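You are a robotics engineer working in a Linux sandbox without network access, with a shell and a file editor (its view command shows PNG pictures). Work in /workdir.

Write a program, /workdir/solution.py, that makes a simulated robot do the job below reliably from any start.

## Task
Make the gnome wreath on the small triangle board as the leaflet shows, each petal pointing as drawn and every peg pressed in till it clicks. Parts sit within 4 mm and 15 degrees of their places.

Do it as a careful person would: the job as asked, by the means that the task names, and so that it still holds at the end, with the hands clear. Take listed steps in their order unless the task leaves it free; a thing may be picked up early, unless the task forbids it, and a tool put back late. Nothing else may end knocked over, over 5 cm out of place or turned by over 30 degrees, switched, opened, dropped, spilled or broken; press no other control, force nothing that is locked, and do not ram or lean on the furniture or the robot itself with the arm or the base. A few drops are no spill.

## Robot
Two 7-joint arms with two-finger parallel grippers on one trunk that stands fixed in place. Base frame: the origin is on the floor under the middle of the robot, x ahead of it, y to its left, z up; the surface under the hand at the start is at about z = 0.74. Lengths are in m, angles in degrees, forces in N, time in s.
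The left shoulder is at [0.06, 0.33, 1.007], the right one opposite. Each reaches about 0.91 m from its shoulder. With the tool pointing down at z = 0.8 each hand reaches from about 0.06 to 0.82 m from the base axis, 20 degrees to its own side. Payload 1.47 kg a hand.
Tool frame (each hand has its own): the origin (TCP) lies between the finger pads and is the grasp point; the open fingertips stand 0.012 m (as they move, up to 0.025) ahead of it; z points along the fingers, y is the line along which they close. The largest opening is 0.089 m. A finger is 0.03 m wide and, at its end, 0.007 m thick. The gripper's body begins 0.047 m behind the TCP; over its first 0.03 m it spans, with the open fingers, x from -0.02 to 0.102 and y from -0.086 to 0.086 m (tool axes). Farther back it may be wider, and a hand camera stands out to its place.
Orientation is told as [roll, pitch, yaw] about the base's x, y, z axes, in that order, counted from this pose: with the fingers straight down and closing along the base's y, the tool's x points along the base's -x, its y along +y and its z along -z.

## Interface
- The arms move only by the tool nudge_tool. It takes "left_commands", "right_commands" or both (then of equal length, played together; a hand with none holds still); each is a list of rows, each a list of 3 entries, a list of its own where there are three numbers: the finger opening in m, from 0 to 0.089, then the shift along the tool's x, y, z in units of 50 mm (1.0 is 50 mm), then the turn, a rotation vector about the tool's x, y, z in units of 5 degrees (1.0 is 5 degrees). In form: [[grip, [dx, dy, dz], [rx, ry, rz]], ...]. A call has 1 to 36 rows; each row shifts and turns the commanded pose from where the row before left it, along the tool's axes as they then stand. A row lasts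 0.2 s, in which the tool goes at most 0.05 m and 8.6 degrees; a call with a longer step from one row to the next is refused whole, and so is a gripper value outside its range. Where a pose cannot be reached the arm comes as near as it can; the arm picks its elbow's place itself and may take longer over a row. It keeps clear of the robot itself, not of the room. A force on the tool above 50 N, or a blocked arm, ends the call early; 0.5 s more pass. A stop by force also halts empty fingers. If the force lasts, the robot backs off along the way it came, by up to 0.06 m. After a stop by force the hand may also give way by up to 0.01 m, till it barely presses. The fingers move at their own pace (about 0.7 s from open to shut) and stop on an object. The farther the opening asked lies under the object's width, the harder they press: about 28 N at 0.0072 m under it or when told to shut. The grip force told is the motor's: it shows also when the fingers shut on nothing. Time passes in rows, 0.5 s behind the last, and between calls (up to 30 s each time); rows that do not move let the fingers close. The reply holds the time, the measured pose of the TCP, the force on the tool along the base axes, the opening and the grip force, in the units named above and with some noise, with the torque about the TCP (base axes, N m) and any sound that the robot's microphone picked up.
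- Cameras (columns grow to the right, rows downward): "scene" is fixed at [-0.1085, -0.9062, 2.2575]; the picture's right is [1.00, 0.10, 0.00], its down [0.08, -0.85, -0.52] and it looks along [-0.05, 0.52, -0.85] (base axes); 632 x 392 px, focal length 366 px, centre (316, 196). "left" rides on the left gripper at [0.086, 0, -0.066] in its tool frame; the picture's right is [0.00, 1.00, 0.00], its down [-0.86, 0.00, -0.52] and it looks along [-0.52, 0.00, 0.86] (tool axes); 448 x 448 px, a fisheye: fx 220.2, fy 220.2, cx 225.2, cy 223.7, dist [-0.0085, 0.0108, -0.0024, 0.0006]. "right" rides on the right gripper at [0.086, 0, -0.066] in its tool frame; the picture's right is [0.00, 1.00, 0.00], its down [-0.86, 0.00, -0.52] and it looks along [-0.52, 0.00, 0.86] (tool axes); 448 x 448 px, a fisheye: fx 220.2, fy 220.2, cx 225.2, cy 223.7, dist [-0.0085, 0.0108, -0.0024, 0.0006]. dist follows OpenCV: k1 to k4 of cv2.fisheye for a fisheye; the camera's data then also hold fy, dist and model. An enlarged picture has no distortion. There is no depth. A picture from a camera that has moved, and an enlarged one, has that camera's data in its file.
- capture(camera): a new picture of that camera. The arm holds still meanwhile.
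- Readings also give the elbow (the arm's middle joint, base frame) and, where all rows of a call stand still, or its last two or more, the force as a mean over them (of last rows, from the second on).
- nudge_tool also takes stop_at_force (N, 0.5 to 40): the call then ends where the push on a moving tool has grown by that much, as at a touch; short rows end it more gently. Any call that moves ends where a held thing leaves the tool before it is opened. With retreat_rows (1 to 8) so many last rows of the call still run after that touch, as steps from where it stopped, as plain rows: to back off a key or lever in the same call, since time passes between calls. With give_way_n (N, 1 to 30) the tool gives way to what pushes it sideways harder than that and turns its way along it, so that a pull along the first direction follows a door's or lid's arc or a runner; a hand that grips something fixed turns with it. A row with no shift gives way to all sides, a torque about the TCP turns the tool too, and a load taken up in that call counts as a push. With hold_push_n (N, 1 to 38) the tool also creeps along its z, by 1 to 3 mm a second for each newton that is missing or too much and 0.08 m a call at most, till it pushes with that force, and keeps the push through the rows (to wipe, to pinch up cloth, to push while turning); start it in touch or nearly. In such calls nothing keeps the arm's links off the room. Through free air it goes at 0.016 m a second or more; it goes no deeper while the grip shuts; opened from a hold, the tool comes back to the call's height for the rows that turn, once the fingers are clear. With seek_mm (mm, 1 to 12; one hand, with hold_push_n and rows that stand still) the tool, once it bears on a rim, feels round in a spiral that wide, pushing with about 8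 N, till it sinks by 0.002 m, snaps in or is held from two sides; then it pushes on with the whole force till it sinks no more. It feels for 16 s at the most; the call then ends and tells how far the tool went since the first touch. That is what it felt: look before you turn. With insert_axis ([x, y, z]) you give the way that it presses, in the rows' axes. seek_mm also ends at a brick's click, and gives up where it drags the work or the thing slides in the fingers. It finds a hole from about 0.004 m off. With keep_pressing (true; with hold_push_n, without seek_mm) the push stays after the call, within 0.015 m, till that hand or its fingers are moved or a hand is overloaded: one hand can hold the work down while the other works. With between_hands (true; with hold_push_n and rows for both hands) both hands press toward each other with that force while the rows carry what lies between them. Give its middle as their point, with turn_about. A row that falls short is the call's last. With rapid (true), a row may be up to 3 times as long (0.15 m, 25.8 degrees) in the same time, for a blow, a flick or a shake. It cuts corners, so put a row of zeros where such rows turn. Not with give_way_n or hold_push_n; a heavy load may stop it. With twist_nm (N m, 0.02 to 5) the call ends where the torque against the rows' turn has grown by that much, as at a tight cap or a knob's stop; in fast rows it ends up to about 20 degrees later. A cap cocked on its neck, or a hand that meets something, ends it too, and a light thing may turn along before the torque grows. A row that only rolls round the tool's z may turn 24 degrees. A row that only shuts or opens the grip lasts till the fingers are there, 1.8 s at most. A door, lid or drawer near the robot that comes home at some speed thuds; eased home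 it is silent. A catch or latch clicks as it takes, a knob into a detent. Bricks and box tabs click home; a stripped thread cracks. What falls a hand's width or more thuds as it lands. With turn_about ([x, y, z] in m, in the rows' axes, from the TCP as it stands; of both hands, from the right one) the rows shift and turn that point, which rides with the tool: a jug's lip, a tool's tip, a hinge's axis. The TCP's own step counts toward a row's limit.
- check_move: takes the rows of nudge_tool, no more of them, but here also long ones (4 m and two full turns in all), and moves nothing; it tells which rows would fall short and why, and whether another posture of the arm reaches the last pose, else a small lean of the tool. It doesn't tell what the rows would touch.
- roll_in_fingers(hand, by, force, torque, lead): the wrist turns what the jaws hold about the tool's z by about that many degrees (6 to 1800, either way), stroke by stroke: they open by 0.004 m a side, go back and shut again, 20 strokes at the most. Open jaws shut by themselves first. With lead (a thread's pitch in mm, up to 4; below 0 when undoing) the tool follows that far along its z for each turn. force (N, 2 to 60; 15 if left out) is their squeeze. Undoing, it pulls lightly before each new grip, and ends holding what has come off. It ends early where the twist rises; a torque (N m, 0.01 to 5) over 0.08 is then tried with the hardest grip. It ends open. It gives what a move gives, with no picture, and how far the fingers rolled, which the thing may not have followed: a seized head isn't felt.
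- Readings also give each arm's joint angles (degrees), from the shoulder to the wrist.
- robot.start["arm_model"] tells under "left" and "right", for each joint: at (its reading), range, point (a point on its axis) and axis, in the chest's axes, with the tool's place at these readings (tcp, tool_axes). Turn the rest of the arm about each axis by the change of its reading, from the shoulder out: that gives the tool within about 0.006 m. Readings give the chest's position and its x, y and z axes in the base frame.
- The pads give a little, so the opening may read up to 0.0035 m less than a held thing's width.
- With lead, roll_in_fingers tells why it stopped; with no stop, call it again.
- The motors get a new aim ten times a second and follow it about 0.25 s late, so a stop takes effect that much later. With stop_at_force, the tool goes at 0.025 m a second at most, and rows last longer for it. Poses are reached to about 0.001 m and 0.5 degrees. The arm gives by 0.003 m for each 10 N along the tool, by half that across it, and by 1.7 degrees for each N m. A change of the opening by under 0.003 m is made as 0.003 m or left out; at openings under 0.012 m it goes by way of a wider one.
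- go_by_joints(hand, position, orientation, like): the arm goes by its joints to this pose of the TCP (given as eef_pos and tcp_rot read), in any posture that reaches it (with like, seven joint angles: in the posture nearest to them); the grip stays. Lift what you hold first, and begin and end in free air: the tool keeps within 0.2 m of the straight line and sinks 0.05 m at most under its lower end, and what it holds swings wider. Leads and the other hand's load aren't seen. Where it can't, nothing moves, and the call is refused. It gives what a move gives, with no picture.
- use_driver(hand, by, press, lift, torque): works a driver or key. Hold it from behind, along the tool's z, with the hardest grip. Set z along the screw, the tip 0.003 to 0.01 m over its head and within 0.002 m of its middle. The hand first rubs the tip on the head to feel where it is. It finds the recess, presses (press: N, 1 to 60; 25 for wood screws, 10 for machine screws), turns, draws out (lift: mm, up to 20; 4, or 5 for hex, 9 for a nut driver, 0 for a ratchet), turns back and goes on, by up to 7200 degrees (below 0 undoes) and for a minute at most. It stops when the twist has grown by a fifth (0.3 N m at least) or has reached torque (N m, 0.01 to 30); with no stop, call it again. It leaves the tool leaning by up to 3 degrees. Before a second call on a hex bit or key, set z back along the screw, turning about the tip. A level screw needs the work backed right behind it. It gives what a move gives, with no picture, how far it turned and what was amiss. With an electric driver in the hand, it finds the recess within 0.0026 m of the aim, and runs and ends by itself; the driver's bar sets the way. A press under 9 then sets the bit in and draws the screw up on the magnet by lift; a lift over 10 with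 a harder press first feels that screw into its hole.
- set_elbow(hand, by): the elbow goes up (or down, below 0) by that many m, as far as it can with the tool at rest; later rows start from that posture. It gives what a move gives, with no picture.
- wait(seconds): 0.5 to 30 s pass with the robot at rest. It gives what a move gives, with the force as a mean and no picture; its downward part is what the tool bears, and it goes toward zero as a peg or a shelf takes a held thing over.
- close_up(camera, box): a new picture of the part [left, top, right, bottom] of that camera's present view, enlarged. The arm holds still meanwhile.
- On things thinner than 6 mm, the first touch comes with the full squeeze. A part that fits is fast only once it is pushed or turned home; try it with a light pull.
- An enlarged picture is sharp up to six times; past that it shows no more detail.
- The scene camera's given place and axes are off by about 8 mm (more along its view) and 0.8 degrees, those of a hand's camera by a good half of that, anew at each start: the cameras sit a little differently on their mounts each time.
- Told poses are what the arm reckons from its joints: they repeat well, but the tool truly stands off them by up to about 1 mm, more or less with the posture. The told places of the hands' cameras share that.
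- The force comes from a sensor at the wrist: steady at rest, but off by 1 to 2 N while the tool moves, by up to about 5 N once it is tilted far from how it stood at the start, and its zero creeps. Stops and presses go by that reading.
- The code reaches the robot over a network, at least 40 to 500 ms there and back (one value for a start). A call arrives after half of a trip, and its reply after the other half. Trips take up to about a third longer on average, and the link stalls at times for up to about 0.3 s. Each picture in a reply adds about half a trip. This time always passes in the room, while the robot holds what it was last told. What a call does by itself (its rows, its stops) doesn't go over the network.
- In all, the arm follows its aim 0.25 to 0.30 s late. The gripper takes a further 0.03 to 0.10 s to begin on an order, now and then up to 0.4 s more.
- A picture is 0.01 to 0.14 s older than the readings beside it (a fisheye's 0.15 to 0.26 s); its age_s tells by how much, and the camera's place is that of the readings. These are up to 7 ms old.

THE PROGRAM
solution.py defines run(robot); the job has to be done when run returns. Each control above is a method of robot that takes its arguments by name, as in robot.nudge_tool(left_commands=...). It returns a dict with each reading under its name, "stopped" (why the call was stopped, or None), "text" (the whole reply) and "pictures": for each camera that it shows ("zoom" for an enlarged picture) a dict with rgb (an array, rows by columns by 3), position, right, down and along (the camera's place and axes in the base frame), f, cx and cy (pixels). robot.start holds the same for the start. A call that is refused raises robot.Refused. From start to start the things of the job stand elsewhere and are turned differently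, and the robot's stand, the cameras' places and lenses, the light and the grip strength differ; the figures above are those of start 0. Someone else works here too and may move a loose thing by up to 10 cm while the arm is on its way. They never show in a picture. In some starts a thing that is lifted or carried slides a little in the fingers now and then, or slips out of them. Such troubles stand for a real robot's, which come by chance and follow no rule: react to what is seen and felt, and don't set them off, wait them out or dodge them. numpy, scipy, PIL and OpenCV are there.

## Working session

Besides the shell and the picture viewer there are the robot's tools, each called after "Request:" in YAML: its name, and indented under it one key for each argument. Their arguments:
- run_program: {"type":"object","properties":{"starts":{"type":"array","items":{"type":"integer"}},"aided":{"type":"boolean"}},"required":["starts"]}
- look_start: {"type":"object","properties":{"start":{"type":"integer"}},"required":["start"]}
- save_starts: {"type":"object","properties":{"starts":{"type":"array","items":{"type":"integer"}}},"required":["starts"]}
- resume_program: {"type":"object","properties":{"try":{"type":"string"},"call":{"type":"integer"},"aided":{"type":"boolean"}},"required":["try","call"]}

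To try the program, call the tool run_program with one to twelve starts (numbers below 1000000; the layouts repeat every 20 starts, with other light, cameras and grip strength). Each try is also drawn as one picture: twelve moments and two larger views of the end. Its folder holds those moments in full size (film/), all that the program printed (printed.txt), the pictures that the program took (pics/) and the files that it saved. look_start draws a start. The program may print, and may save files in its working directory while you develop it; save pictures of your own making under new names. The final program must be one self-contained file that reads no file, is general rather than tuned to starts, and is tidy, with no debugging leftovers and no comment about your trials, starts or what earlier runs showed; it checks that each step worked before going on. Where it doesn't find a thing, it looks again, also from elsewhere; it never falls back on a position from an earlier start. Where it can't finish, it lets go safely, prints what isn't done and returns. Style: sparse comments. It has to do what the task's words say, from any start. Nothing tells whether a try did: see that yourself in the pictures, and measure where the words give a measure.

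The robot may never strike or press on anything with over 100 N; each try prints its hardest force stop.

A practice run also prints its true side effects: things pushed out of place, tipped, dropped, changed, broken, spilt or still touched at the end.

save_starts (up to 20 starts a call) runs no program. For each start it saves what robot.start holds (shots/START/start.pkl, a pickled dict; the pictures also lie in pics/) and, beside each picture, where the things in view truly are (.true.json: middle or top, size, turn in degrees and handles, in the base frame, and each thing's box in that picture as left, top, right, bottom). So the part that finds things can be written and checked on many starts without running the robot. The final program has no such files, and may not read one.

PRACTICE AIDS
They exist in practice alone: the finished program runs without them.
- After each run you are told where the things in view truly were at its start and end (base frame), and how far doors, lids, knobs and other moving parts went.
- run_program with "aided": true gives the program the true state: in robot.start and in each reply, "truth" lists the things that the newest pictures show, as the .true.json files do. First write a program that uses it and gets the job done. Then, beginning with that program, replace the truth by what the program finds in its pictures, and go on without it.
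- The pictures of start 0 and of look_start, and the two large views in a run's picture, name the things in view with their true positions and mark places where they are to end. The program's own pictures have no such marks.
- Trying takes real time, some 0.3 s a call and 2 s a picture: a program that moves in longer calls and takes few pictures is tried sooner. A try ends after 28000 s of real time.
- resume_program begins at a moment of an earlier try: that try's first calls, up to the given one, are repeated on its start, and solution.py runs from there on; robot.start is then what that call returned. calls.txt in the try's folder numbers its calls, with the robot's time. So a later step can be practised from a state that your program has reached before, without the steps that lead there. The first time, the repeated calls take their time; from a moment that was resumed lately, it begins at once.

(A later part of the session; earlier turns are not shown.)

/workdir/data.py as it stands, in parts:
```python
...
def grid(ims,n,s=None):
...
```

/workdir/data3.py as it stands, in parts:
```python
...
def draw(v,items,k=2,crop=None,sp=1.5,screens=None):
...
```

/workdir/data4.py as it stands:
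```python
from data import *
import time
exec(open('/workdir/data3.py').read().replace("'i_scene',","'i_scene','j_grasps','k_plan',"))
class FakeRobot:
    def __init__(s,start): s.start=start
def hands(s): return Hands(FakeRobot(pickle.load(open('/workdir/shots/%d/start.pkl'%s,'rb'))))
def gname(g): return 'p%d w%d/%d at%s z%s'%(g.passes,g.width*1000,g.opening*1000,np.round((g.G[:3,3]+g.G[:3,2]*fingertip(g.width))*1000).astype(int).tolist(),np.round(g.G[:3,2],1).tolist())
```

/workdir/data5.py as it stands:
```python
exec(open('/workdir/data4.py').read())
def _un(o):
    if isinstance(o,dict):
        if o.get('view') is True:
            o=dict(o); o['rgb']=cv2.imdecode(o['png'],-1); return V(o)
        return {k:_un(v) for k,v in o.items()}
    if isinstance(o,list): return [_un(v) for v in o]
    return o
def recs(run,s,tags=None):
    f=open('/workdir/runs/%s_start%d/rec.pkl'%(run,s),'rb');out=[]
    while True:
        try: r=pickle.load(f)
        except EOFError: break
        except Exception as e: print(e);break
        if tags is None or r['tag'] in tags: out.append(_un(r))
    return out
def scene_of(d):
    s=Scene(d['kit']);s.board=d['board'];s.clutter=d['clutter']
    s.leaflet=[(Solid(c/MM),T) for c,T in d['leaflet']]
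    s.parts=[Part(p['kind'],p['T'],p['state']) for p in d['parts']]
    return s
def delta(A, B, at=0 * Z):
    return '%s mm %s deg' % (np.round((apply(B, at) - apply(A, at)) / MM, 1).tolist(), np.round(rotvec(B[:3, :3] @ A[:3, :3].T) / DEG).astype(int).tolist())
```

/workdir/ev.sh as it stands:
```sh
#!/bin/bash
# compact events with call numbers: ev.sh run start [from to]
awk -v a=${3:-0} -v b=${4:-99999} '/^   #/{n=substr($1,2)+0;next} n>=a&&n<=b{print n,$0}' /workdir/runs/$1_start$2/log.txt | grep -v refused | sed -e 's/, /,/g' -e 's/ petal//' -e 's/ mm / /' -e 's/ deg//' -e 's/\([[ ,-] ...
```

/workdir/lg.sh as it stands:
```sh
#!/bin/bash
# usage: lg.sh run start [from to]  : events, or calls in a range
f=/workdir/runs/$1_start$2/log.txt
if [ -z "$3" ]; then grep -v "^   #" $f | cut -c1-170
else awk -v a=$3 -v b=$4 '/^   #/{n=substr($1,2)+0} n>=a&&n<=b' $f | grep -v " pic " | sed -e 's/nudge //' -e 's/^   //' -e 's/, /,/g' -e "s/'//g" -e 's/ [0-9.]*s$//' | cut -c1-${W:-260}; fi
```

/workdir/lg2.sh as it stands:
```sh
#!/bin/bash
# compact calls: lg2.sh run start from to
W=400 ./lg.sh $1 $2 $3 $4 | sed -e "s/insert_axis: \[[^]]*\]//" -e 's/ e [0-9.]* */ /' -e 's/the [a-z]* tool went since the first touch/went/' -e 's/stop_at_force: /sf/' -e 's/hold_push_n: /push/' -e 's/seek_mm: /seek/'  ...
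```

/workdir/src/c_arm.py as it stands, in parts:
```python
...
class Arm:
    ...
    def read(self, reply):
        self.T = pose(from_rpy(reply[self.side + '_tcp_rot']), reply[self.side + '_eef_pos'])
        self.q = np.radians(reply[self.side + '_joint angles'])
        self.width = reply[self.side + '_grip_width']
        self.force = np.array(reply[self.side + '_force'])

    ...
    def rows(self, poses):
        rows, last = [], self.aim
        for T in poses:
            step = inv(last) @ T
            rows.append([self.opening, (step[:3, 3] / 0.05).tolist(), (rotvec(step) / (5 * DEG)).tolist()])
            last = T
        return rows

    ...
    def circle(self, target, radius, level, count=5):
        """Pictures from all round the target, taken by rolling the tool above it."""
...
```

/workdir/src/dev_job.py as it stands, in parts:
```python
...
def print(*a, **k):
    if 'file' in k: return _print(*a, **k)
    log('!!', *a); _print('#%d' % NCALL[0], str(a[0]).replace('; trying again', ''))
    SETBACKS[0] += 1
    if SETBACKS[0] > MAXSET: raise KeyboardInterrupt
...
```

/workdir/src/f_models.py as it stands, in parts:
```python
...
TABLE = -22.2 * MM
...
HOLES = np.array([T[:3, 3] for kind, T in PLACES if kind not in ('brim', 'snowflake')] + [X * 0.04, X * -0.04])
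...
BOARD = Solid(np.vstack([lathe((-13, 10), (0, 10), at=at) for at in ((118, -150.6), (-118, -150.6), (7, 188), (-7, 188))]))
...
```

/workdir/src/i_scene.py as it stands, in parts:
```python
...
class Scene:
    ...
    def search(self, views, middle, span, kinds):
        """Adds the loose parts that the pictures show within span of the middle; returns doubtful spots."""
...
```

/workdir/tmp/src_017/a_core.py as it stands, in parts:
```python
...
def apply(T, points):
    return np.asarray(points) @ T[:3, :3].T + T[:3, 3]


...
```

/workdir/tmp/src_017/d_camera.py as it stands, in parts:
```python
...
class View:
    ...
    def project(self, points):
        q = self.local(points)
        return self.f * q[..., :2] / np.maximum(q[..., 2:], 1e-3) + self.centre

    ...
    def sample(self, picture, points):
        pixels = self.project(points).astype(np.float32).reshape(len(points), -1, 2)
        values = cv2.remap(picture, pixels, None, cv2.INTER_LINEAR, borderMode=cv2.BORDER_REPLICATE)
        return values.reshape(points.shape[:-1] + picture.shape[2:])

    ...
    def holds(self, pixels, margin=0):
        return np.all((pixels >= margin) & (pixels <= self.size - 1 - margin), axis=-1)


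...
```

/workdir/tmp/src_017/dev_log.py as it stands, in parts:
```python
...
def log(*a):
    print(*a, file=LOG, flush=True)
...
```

View /workdir/runs/019_start27/film.png

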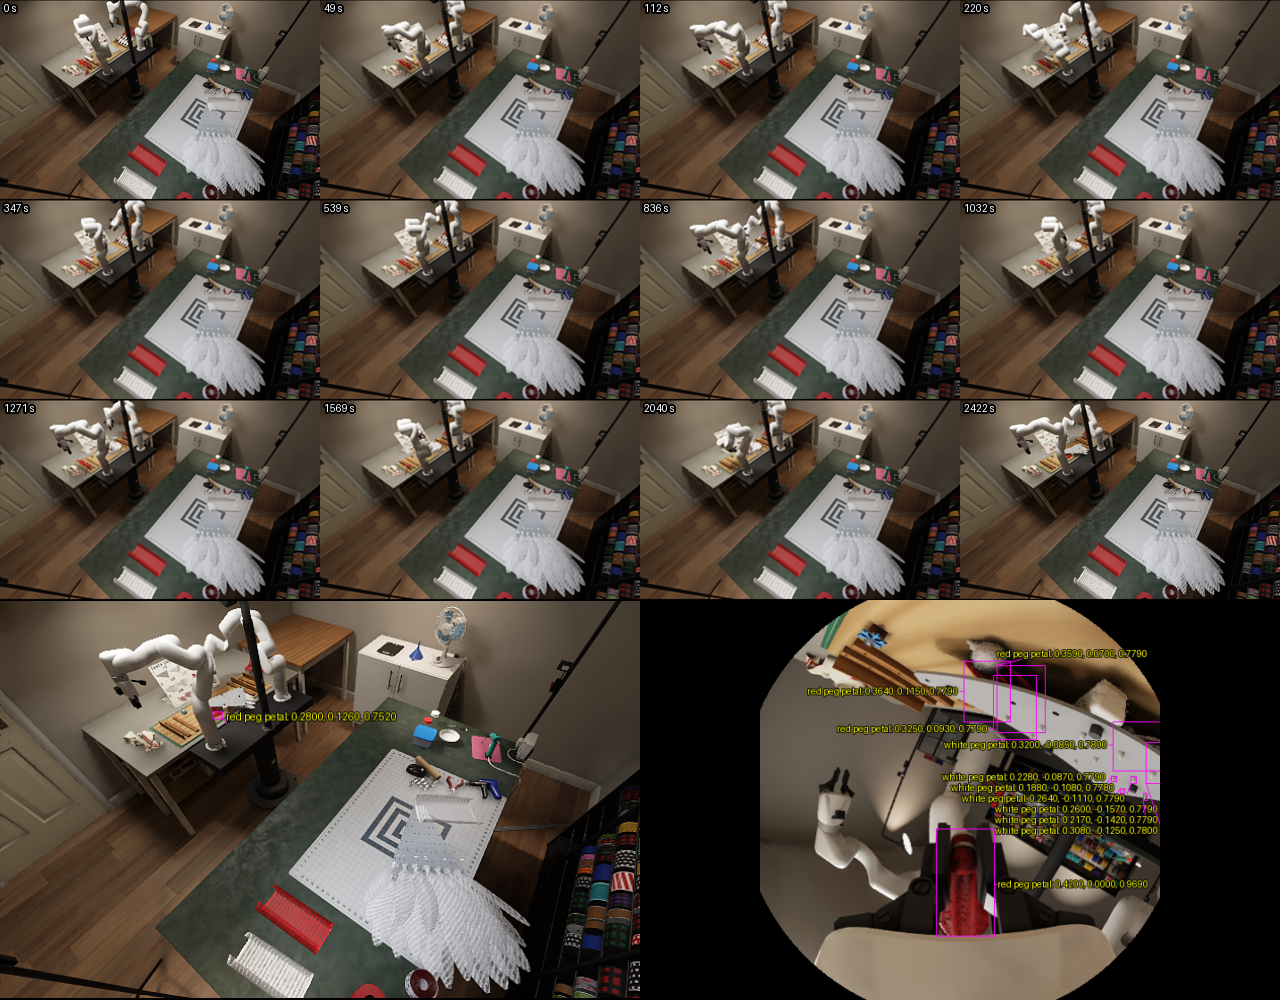

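```bash
cd /workdir && ./lg2.sh 019 27 1201 1214 | cut -c1-130; cat > ps.py <<'E'
import re,sys,glob,numpy as np
# per press: first touch height, shift to the end, click force
for d in sys.argv[1:]:
    L=open('runs/%s/log.txt'%d).read().split('\n');out=[]
    kind=''
    for i,l in enumerate(L):
        if l.startswith('=== FILL'): kind=l.split()[2][:3]
        if l.startswith('PRESS'):
            g=np.array([float(v) for v in re.findall(r'-?\d*\.\d+',l.split('goal')[1])]);side=l.split()[1][0];rows=[];bs=0
            for m in L[i+1:i+30]:
                if m.startswith('BOARD'):
                    bs=float(m.split()[1]);g=g+np.array(eval(m[m.index('['):m.index(']')+1]))/1000
                elif m.startswith('   #'):
                    if ' pic ' in m: continue
                    v=re.findall(r'\[([^\]]*)\]',re.sub(r"'insert_axis': \[[^\]]*\]",'',m));rows.append((np.array(eval(v[0])),np.array(eval(v[2])),m))
                else: break
            k=[j for j,r in enumerate(rows) if "'stop_at_force': 6" in r[2]]
            if not k: continue
            k=k[0];c=[j for j,r in enumerate(rows) if 'snap' in r[2]]
            t=(rows[k][0]-g)*1000
            s='%s%s b%.2f h%.0f'%(kind,side,bs,t[2])
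            if c: e=(rows[c[0]][0]-g)*1000;s+=' e(%.0f,%.0f,%.0f) F%.0f'%(*e,rows[c[0]][1][2])
            else: s+=' NOCLICK'
            if any('seek' in r[2] for r in rows): s+=' seek'
            out.append(s)
    print(d,' | '.join(out))
E
python ps.py 019_start{27,31,35,22}
```

```text
EXAMINE red petal [.326 0.146 0.797] True [-.8,-.7,-1.0] mm [1,-1,-1] deg
PICK red petal loose [.326 0.146 0.797] left p1 w11/20 at[54,-5,36] z[-.7,-.6,-.3] tilt 60 skew 16
#1202 2357.6 l 26  [.3603,.5398,1.0503] [.1,.0,89.8] F [.2,-.3,-.6] w.0197  {stops so far: 1,the hardest at 50 N}  
#1203 2359.0 go_by l 0  [.3596,.5396,1.0504] [-.1,.0,90.0] F [.5,.2,-.1] w.0197  {stops so far: 1,the hardest at 50 N}  
#1204 2366.9 l 36  [.321,.2437,.9099] [-60.1,11.6,-2.2] F [.1,.3,-.4] w.0197  {stops so far: 1,the hardest at 50 N}  
#1205 2368.3 l 4  [.3206,.2443,.8403] [-60.0,11.6,-1.9] F [.0,.2,-.3] w.0197  {stops so far: 1,the hardest at 50 N}  
LAST 0.68 [-.8,-1.5,-.0] mm [0,0,-1] deg
#1207 2369.5 l 2  [.3149,.2085,.8198] [-60.1,11.6,-2.5] F [.2,.2,-.4] w.0197  {stops so far: 1,the hardest at 50 N}  
#1208 2371.5 l 7 {sf8} [.3112,.1824,.8061] [-60.1,11.5,-2.4] F [.3,1.4,.6] w.0197  {heard: pop,stops so far: 1,the hardest at 50 N
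#1209 2373.1 l 3  [.3112,.1812,.8075] [-61.1,11.5,-2.6] F [1.3,-2.0,5.0] w.0067  {heard: snap,snap,stops so far: 1,the hardest at 
#1210 2374.8 l 5 {sf12} [.3115,.2045,.8151] [-60.5,12.2,-2.4] F [.1,-.3,-.8] w.0067  {stops so far: 1,the hardest at 50 N}  
#1211 2376.4 l 5 {sf12} [.3107,.2277,.8252] [-60.2,11.6,-2.5] F [.1,-1.7,-.9] w.006  {stops so far: 1,the hardest at 50 N}  
#1212 2378.3 l 6  [.3109,.2272,.8752] [-59.5,11.4,-2.3] F [.3,-.1,-1.8] w.0048  {stops so far: 1,the hardest at 50 N}  
#1213 2384.3 l 27  [.42,.0007,.9714] [55.2,4.2,176.6] F [1.2,3.5,1.2] w.0043  {heard: pop,pop,pop,thud,thud,stops so far: 1,the ha
#1214 2387.3 r 12  [.4201,-.1656,1.0075] [-.4,60.0,-90.1] F [-2.2,-3.2,2.3] w.0883  {stops so far: 1,the hardest at 50 N}  
019_start27 whil b0.85 h12 NOCLICK | whil b0.85 h1 e(1,0,1) F3 | whil b0.52 h2 e(2,-1,1) F11 | whir b0.87 h2 e(0,0,1) F11 | whir b0.84 h3 e(1,-0,2) F13 | whir b0.84 h2 e(1,0,1) F12 | whir b0.82 h4 e(0,0,3) F8 | whir b0.83 h3 e(0,1,2) F18 | whir b0.85 h3 e(1,0,3) F-2 | whir b0.83 h3 e(0,-0,3) F-2 | bril b0.83 h1 e(0,0,0) F10 | nosl b0.78 h1 e(0,0,0) F10 | whir b0.84 h4 e(1,1,2) F8 | whil b0.72 h10 e(1,2,1) F16 | redl b0.84 h2 e(1,0,1) F8 | redl b0.86 h12 NOCLICK | redl b0.84 h10 e(-0,-0,1) F12 | redl b0.83 h2 e(1,0,1) F10 | redl b0.83 h3 NOCLICK | redl b0.86 h2 NOCLICK | poml b0.62 h12 NOCLICK | poml b0.63 h12 NOCLICK seek | poml b0.56 h12 e(-3,4,1) F-1 seek
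019_start31 whil b0.68 h3 e(1,-0,1) F11 | whir b0.86 h2 e(1,0,2) F1 | whir b0.86 h2 e(0,-0,2) F4 | whir b0.87 h3 e(0,0,2) F12 | whir b0.82 h3 e(-0,0,2) F7 | whir b0.83 h3 e(0,0,2) F14 | whir b0.83 h2 e(0,-0,2) F-1 | whir b0.83 h4 e(1,1,2) F8 | whir b0.85 h3 e(1,1,2) F20 | bril b0.82 h1 e(0,1,-1) F14 | nosl b0.80 h7 e(0,1,-1) F3 | whir b0.85 h2 e(0,0,2) F1
019_start35 whir b0.88 h2 e(0,1,1) F10 | whil b0.66 h3 e(-1,-0,1) F12 | whil b0.61 h3 e(-1,-1,2) F17 | whir b0.88 h3 e(-1,-0,2) F15 | whil b0.75 h3 e(1,-0,2) F10 | whir b0.84 h2 e(-0,0,2) F5 | whil b0.81 h3 e(1,1,2) F9 | whir b0.86 h2 e(0,2,1) F10 | whir b0.88 h2 e(-0,2,1) F13 | bril b0.81 h9 e(1,0,1) F13 | nosl b0.81 h8 NOCLICK | nosl b0.78 h1 e(1,0,-1) F10 | whir b0.84 h3 e(0,2,2) F14 | whil b0.78 h10 e(-0,1,2) F14 | redl b0.86 h2 e(0,0,1) F16 | redl b0.84 h1 e(-1,0,-0) F11 | redr b0.82 h1 NOCLICK | redl b0.83 h1 NOCLICK | redl b0.89 h1 NOCLICK | poml b0.60 h10 NOCLICK | poml b0.56 h11 NOCLICK seek | poml b0.60 h10 NOCLICK seek | poml b0.68 h10 e(-3,1,-1) F7 | snol b0.78 h0 e(0,1,-1) F9
019_start22 whil b0.82 h1 e(1,-1,-0) F8 | whil b0.66 h1 e(-0,0,-1) F7 | whir b0.86 h3 e(1,0,2) F9 | whir b0.86 h2 e(-0,1,1) F11 | whir b0.85 h2 e(0,1,1) F11 | whir b0.79 h2 e(-1,1,1) F10 | whir b0.82 h3 e(0,1,1) F18 | whir b0.84 h2 e(0,1,1) F11 | whir b0.85 h2 e(-0,1,1) F13 | bril b0.82 h5 e(1,0,4) F16 | nosl b0.74 h7 e(-0,1,-1) F9 | whir b0.83 h2 e(0,2,0) F7
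```

```bash
cd /workdir && export OMP_NUM_THREADS=1 OPENBLAS_NUM_THREADS=1 && cat > t10.py <<'E'
exec(open('data5.py').read())
ims=[]
for run,s,ii in (('019',27,[0,2,15,-3,-1]),('019',35,[1,-5,-4,-2,-1]),('019',31,[0,-2])):
  rs=recs(run,s,['board'])
  for i in ii:
    r=rs[i];v=r['views'][0];B=r['scene']['board']
    im=draw(v,[(BOARD,B)],1)
    for p in v.project(apply(B,np.vstack([HOLES,[0,0,.035]]))): cv2.circle(im,(int(round(p[0]*16)),int(round(p[1]*16))),16*6,(0,255,255),1,cv2.LINE_AA,4)
    p=v.project(apply(B,r['place'][:3,3]));cv2.circle(im,(int(p[0]),int(p[1])),12,(255,0,255),1)
    ims.append(im)
cv2.imwrite('tmp/a.png',grid(ims,4,448)[...,::-1])
E
timeout 500 python t10.py
```

```text
(no output)
```

View /workdir/tmp/a.png

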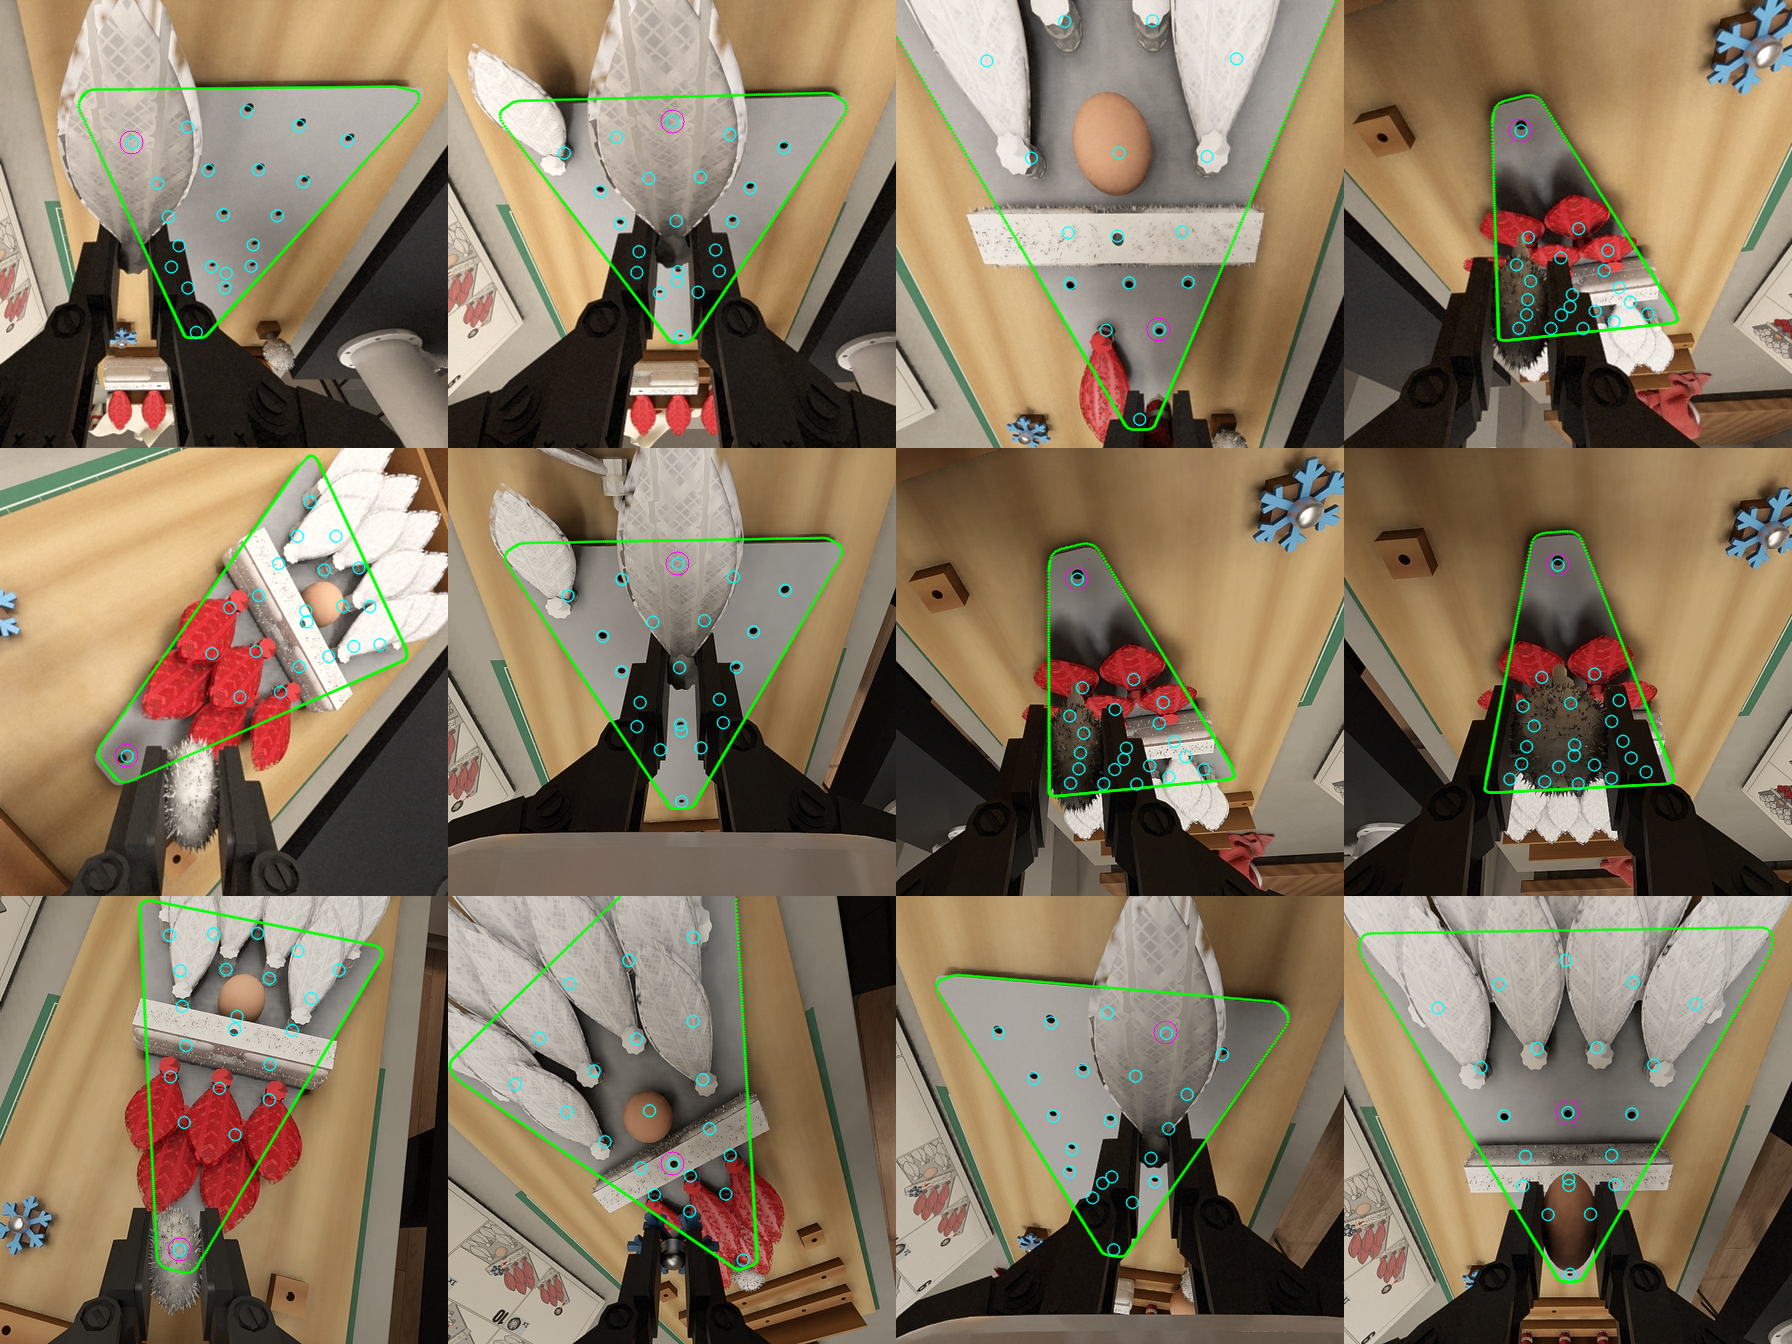

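```bash
cd /workdir && ./ev.sh 019 22 | grep -v "BOARD\|FILL\|racked" | head -70 | grep -v LAST; ./lg2.sh 019 22 258 267;  ./lg2.sh 019 22 497 507
```

```text
101 STOCK 15 20 [] [ .4402 -.0527 .7621] [('white',[.62,-.34,.77]),('white petal',[.47,.46,.76]),('white petal',[.55,.41
113 EXAMINE white [ .462 -.267 .768] True [-.3,,-.7] [0,-2,-1]
113 PICK white loose [ .462 -.267 .768] right p1 w11/27 at[48,-10,33] z[-.2,-1,-.1] t9
129 INS .61 w4.0 [.1,-.6,-.4] [0,0,0]
129 HO right p0 w17/33 at[-5,0,6] z[,,-1] t68 68
146 INS .57 w12.8 [.6,-.2,1.1] [-1,0,5]
146 PRESS left t0 goal [ .3514 -.1689 .794 ]
167 EXAMINE white [ .548 -.257 .77 ] True [-,.2,-.4] [1,-1,1]
167 PICK white loose [ .548 -.257 .77 ] right p1 w11/27 at[58,-8,38] z[-.2,-1,-.1] t12
183 INS .55 w3.5 [-5.7,-.1,2] [0,0,0]
183 HO right p0 w17/33 at[-5,0,6] z[,,-1] t68 68
201 INS .57 w12.8 [.4,-.2,1] [-1,-1,5]
201 PRESS left t1 goal [ .4372 -.1928 .7941]
221 EXAMINE white [ .626 -.341 .765] True [.8,-1,-1.2] [-1,1,-1]
221 PICK white loose [ .626 -.341 .765] right p2 w17/33 at[-4,0,11] z[-.4,,.9] t16 skew 16
237 INS .48 w13.2 [2.6,.2,-2.3] [0,-1,0]
237 HO right p1 w11/27 at[40,0,30] z[-.9,,-.4] t43 43
255 INS .69 w3.5 [.2,-.1,-2.4] [0,1,0]
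255 HO left p0 w17/33 at[-5,0,6] z[,,-1] t43 43
266 !! the white slipped out
278 LOOKFOR white [ .398 -.138 .76 ] 0
361 STOCK 15 20 [] [ .4402 -.0518 .7621] [('white',[.55,.41,.77]),('white petal',[.47,.47,.76]),('white petal',[.4,.47,.
361 EXAMINE white [ .398 -.138 .76 ] False [,,] [0,0,0]
374 EXAMINE white [.328 .025 .769] True [.2,-.1,-1] [0,-1,0]
374 PICK white loose [.328 .025 .769] left p1 w11/27 at[48,10,33] z[-.2,1,-.1] t12
393 INS .64 w4.0 [.1,.2,-2.7] [0,6,0]
393 HO left p0 w17/33 at[-5,0,6] z[,,-1] t44 44
411 INS .59 w12.8 [-.3,-,-1.4] [0,1,0]
411 PRESS right t0 goal [ .4831 -.1817 .7913]
435 INS .62 w14.3 [1.1,-.1,-.7] [0,-2,0]
435 PRESS right t1 goal [ .3953 -.1834 .7931]
460 INS .62 w14.3 [1.2,-,-1.1] [0,-1,0]
460 PRESS right t1 goal [ .5268 -.1726 .7921]
484 INS .58 w14.1 [1.5,-.1,-1] [0,-1,0]
484 PRESS right t0 goal [ .4596 -.1461 .7918]
506 !! the white slipped out
518 LOOKFOR white [ .42 -0. .76] 0
601 STOCK 11 20 ['white'] [ .4382 -.0554 .7621] [('white petal',[.47,.47,.76]),('white petal',[.47,.47,.76]),('white pet
601 EXAMINE white [ .42 -0. .76] False [,,] [0,0,0]
619 INS .58 w14.3 [.2,.3,-.9] [0,1,0]
619 PRESS right t0 goal [ .415 -.145 .792]
644 INS .58 w14.3 [.8,-.1,-.6] [0,-2,-1]
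644 PRESS right t2 goal [ .5033 -.1351 .7924]
668 INS .57 w14.1 [1,-.1,-.6] [0,-2,0]
668 PRESS right t1 goal [ .3682 -.1343 .7924]
694 INS .69 w18.7 [-.4,-.1,.4] [0,0,0]
694 PRESS left t0 goal [ .4348 -.0576 .7973]
719 INS .81 w24.9 [.2,.6,.1] [-3,0,0]
719 PRESS left t2 goal [ .4314 -.1016 .7966]
747 INS .61 w14.3 [2,-,-.2] [0,-1,0]
747 PRESS right t1 goal [ .4848 -.0983 .7922]
768 LOOKFOR white [.47 .465 .76 ] 0
780 LOOKFOR white [.402 .472 .767] 0
792 LOOKFOR white [.474 .505 .768] 0
803 LOOKFOR white [.523 .421 .76 ] 0
816 LOOKFOR white [.51 .431 .767] 0
#258 522.8 r 6  [.3831,-.0534,.9863] [-34.0,-28.9,82.0] F [.3,-.7,-.7] w.0328  
#259 525.1 r 8 {sf8} [.4076,-.0408,.9576] [-34.0,-28.9,82.0] F [.2,-.6,-.8] w.0328  
#260 526.9 r 3  [.4079,-.0405,.9572] [-34.4,-29.1,81.6] F [1.2,.3,-.5] w.0176  
#261 528.3 l 3  [.4096,.0145,.9947] [-32.7,-30.2,-25.5] F [.2,-.1,.2] w.022  
#262 529.7 l 3  [.4003,.0551,1.0387] [-32.7,-30.3,-25.5] F [.1,.3,.6] w.022  
#263 531.4 l 5  [.3852,.1229,1.111] [-32.7,-30.3,-25.5] F [.3,-.1,-.1] w.022  
#264 538.1 l 30  [.362,.5392,1.0489] [.0,.4,89.7] F [-.1,-.2,.2] w.022  
#265 540.0 go_by l 0  [.3596,.5409,1.0491] [-.1,.2,90.0] F [.3,.4,.1] w.022  
#266 541.8 r 27  [.3981,-.1375,.9771] [-35.2,-3.8,112.2] F [.3,-.8,-.6] w.0  {stopped in row 7 (right hand): the held thing left the tool; the commanded pose is now the measured one} STOP st
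!! the white petal slipped out; trying again
#267 546.7 r 21  [.3598,-.5402,1.0504] [.1,.0,-90.2] F [-.1,.2,-.2] w.0  
#497 976.2 r 3  [.4396,-.4172,.7935] [.1,.1,-90.0] F [.6,-1.7,.4] w.0143  
#498 978.1 r 6 {sf12} [.4403,-.4165,.8188] [.1,.2,-89.9] F [.2,-.8,.2] w.0143  
#499 980.0 r 6 {sf12} [.4399,-.4168,.8434] [.1,.2,-90.0] F [.4,-.5,.4] w.0143  
#500 982.0 r 6  [.4404,-.4167,.8935] [-.2,.1,-89.9] F [.3,-.4,.0] w.0143  
#501 985.3 r 13  [.4203,.0004,.9688] [39.3,42.0,-39.3] F [.3,-.5,-.2] w.0128  
#502 988.5 l 12  [.4192,.1647,1.0067] [.3,59.7,90.1] F [.2,.1,.8] w.0889  
#504 991.4 r 10  [.4207,-.0004,.969] [-30.9,47.9,-129.0] F [.5,-.3,.0] w.0128  
#506 993.7 r 10  [.4197,-.0005,.9696] [-54.1,9.7,-173.1] F [.5,-.2,.2] w.0  {heard: thud,stopped in row 8 (right hand): the held thing left the tool; the commanded pose is now the measured o
!! the white petal slipped out; trying again
#507 996.5 l 10  [.3606,.5401,1.0514] [.2,.0,90.0] F [.8,.0,.1] w.0889  {heard: thud}  
```

```bash
cd /workdir && ./ev.sh 019 31 | grep  "STOCK\|LOOKFOR\|EXAM\|DRAG\|!!" | head -30; ./ev.sh 019 35 900 1127; ./lg2.sh 019 35 958 966
```

```text
102 STOCK 16 19 ['white'] [ .4901 -.0528 .7623] [('white petal',[.52,.46,.77]),('white petal',[.6,.43,.76]),('white peta
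113 EXAMINE white [ .53 -.261 .77 ] True [.1,-.1,-.9] [1,0,0]
167 EXAMINE white [ .651 -.456 .761] True [.4,,-.9] [0,1,0]
479 LOOKFOR white [.518 .455 .773] 0
492 LOOKFOR white [.578 .423 .762] 0
503 LOOKFOR white [.564 .423 .778] 0
514 LOOKFOR white [.566 .42 .78 ] 0
525 LOOKFOR white [.562 .427 .774] 0
536 LOOKFOR white [.579 .423 .761] 0
547 LOOKFOR white [.6 .426 .757] 0
558 LOOKFOR white [.579 .422 .76 ] 0
569 LOOKFOR white [.601 .426 .757] 0
580 LOOKFOR white [.601 .426 .757] 0
591 LOOKFOR white [.536 .446 .784] 0
605 LOOKFOR white [.454 .474 .768] 0
617 LOOKFOR white [.452 .474 .764] 0
628 LOOKFOR white [.525 .505 .766] 0
642 LOOKFOR white [.453 .474 .768] 0
653 LOOKFOR white [.518 .462 .776] 0
667 LOOKFOR white [.453 .474 .768] 0
679 LOOKFOR white [.456 .472 .75 ] 0
690 LOOKFOR white [.519 .502 .768] 0
704 LOOKFOR white [.453 .473 .768] 0
715 LOOKFOR white [.52 .464 .772] 0
729 LOOKFOR white [.453 .474 .768] 0
741 LOOKFOR white [.452 .472 .767] 0
752 LOOKFOR white [.516 .455 .778] 0
765 LOOKFOR white [.578 .423 .762] 0
776 LOOKFOR white [.56 .431 .766] 0
787 LOOKFOR white [.604 .415 .771] 0
908 TAMP pompom
910 LAST .51 [-2.9,-1.2,-] [0,0,0]
926 EXAMINE pompom [.428 .224 .774] True [-4.2,-16,5.4] [-66,2,-14]
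926 PICK pompom loose [.428 .224 .774] left p0 w38/54 at[-2,7,17] z[-.2,.7,-.7] t21
928 LAST .45 [-.2,.3,] [0,0,2]
942 INS .75 w20.8 [-1.1,-.1,-.8] [0,1,0]
942 PRESS left t43 goal [.4221 .2336 .7974]
944 BOARD .68 [-,1.7,-] [0,0,1]
953 === FILL snowflake [,,35]
953 PICK snowflake racked [.55 .24 .766] left p0 w14/30 at[0,0,5] z[,,-1] t0
955 LAST .87 [-,-.4,-] [0,0,0]
965 !! the snowflake slipped out
978 LOOKFOR snowflake [.419 .001 .76 ] 0
1062 STOCK 0 20 [] [.4219 .0467 .762 ] []
1062 EXAMINE snowflake [.419 .001 .76 ] False [,,] [0,0,0]
1073 EXAMINE snowflake [ .472 -.107 .808] True [.1,-,-.2] [1,0,0]
1073 PICK snowflake loose [ .472 -.107 .808] right p1 w44/60 at[0,0,4] z[,,1] t19
1075 LAST .86 [-.1,.1,-] [0,0,0]
1088 INS .65 w41.5 [-.6,.2,-] [0,1,-1]
1088 HO right p0 w14/30 at[0,0,5] z[,,-1] t89 89
1105 INS .76 w13.5 [-.5,.1,-.4] [0,1,0]
1105 PRESS left t1 goal [.4222 .0458 .827 ]
1107 BOARD .78 [-.3,-1,-] [0,0,0]
1127 !! The wreath is done.
#958 2025.5 l 3  [.55,.2395,.7938] [-.1,-.1,90.2] F [-1.3,-.2,.9] w.0135  
#959 2027.4 l 6 {sf12} [.5504,.2391,.8191] [-.1,-.1,90.2] F [-1.1,.1,.8] w.0135  
#960 2029.3 l 6 {sf12} [.5498,.2391,.844] [-.1,-.1,90.2] F [-1.7,-.5,.4] w.0135  
#961 2031.2 l 6  [.5505,.2393,.8941] [-.1,-.1,90.2] F [-1.5,-.3,.5] w.0135  
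#962 2034.4 l 11  [.4191,.0009,.97] [-39.3,42.2,39.0] F [-1.8,-.1,.6] w.0132  
#963 2037.7 r 13  [.4187,-.1437,.9846] [-.3,60.1,-90.3] F [1.1,-.3,-.1] w.0887  
#965 2039.8 l 10  [.4194,.0007,.9712] [16.6,53.4,110.3] F [-1.7,-.3,.8] w.0  {heard: thud,stopped in row 7 (left hand): the held thing left the tool; the commanded pose is now the measured o
!! the snowflake slipped out; trying again
#966 2042.7 r 11  [.3583,-.5404,1.0489] [.0,.2,-90.2] F [1.4,-.1,-.2] w.0887  
```

```bash
cd /workdir && cat > sl.py <<'E'
import re,sys,glob,numpy as np
for d in sorted(glob.glob('runs/01[5-9]_start*')+glob.glob('runs/0[2-9]*_start*')):
    try: L=open(d+'/log.txt').read().split('\n')
    except: continue
    for i,l in enumerate(L):
        if 'slipped out' in l and l.startswith('!!'):
            c=[m for m in L[:i] if m.startswith('   #') and ' pic ' not in m]
            m=c[-1];v=re.findall(r'\[([^\]]*)\]',m);side=m.split()[3]
            prev=[x for x in c[:-1] if x.split()[3]==side][-1]
            g=[x for x in L[:i] if x.startswith(('PICK','HANDOVER'))][-1]
            kind=l.split('the ')[1].split(' slipped')[0]
            nx=[x for x in L[i:] if x.startswith('EXAMINE '+kind) and 'True' in x][:1]
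            print(d[5:],m.split()[0],kind[:4],re.search(r'p\d w\d+',g).group(),'from',np.round(eval(re.findall(r'\[([^\]]*)\]',prev)[0]),2),'at',np.round(eval(v[0]),2),re.search(r'row \d+',m).group() if 'row' in m else '','of',m.split()[4],'->',re.search(r'\[[^\]]*\]',nx[0]).group() if nx else None)
E
python sl.py
```

```text
016_start1 #317 whit p0 w17 from [ 0.36 -0.26  0.81] at [ 0.36 -0.26  0.87] row 3 of 3 -> None
017_start0 #257 red  p1 w43 from [0.42 0.   0.97] at [0.72 0.44 0.88] row 17 of 17 -> [0.331 0.356 0.783]
017_start1 #406 red  p0 w17 from [0.49 0.33 0.84] at [0.49 0.33 0.89] row 6 of 6 -> [0.536 0.065 0.799]
018_start19 #320 red  p0 w25 from [0.42 0.29 0.84] at [0.42 0.29 0.89] row 6 of 6 -> [0.42  0.344 0.766]
019_start22 #266 whit p0 w17 from [ 0.41 -0.04  0.96] at [ 0.4  -0.14  0.98] row 7 of 27 -> [0.328 0.025 0.769]
019_start22 #506 whit p0 w17 from [ 0.42 -0.    0.97] at [ 0.42 -0.    0.97] row 8 of 10 -> None
019_start27 #409 whit p1 w43 from [ 0.57 -0.37  0.78] at [ 0.56 -0.37  0.79] row 6 of 6 -> [ 0.55  -0.356  0.762]
019_start27 #471 whit p0 w17 from [ 0.34 -0.32  0.82] at [ 0.34 -0.32  0.84] row 6 of 6 -> [ 0.338 -0.358  0.783]
019_start27 #693 whit p2 w17 from [ 0.63 -0.28  0.88] at [ 0.58 -0.21  0.98] row 7 of 20 -> [ 0.586 -0.313  0.761]
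019_start35 #965 snow p0 w14 from [0.42 0.   0.97] at [0.42 0.   0.97] row 7 of 10 -> [ 0.472 -0.107  0.808]
```

```bash
cd /workdir && export OMP_NUM_THREADS=1 OPENBLAS_NUM_THREADS=1 && cat > t11.py <<'E'
exec(open('data5.py').read())
# mosaic of the table plane from the stock views, in the kit's frame
ims=[]
for run,s in (('019',22),('019',31)):
    r=recs(run,s,['stock'])[0];K=r['scene']['kit'];z=K[2,3]+TABLE
    g=np.dstack(np.meshgrid(np.arange(.85,-.85,-.001),np.arange(.6,-.36,-.001),[0]))[...,[1,0,2]]+[K[0,3],K[1,3],z]
    best=np.full(g.shape[:2],9.);out=np.zeros(g.shape,np.uint8)
    for v in r['views']:
        d=np.linalg.norm(g[...,:2]-v.eye[:2],axis=-1);ok=v.holds(v.project(g),2)&(d<best)
        out[ok]=v.sample(v.rgb,g)[ok];best[ok]=d[ok]
    for x in (-.3,-.2,-.1,0,.1,.2,.3,.4,.5): cv2.putText(out,'%.1f'%x,(0,int((.6-x)*1000)),0,.6,(255,255,0),2);cv2.line(out,(0,int((.6-x)*1000)),(80,int((.6-x)*1000)),(255,255,0))
    for y in np.arange(-.8,.81,.2): cv2.putText(out,'%.1f'%y,(int((.85-y)*1000),20),0,.6,(255,255,0),2)
    ims.append(out)
cv2.imwrite('tmp/a.png',np.vstack(ims)[...,::-1])
E
timeout 500 python t11.py
```

```text
(no output)
```

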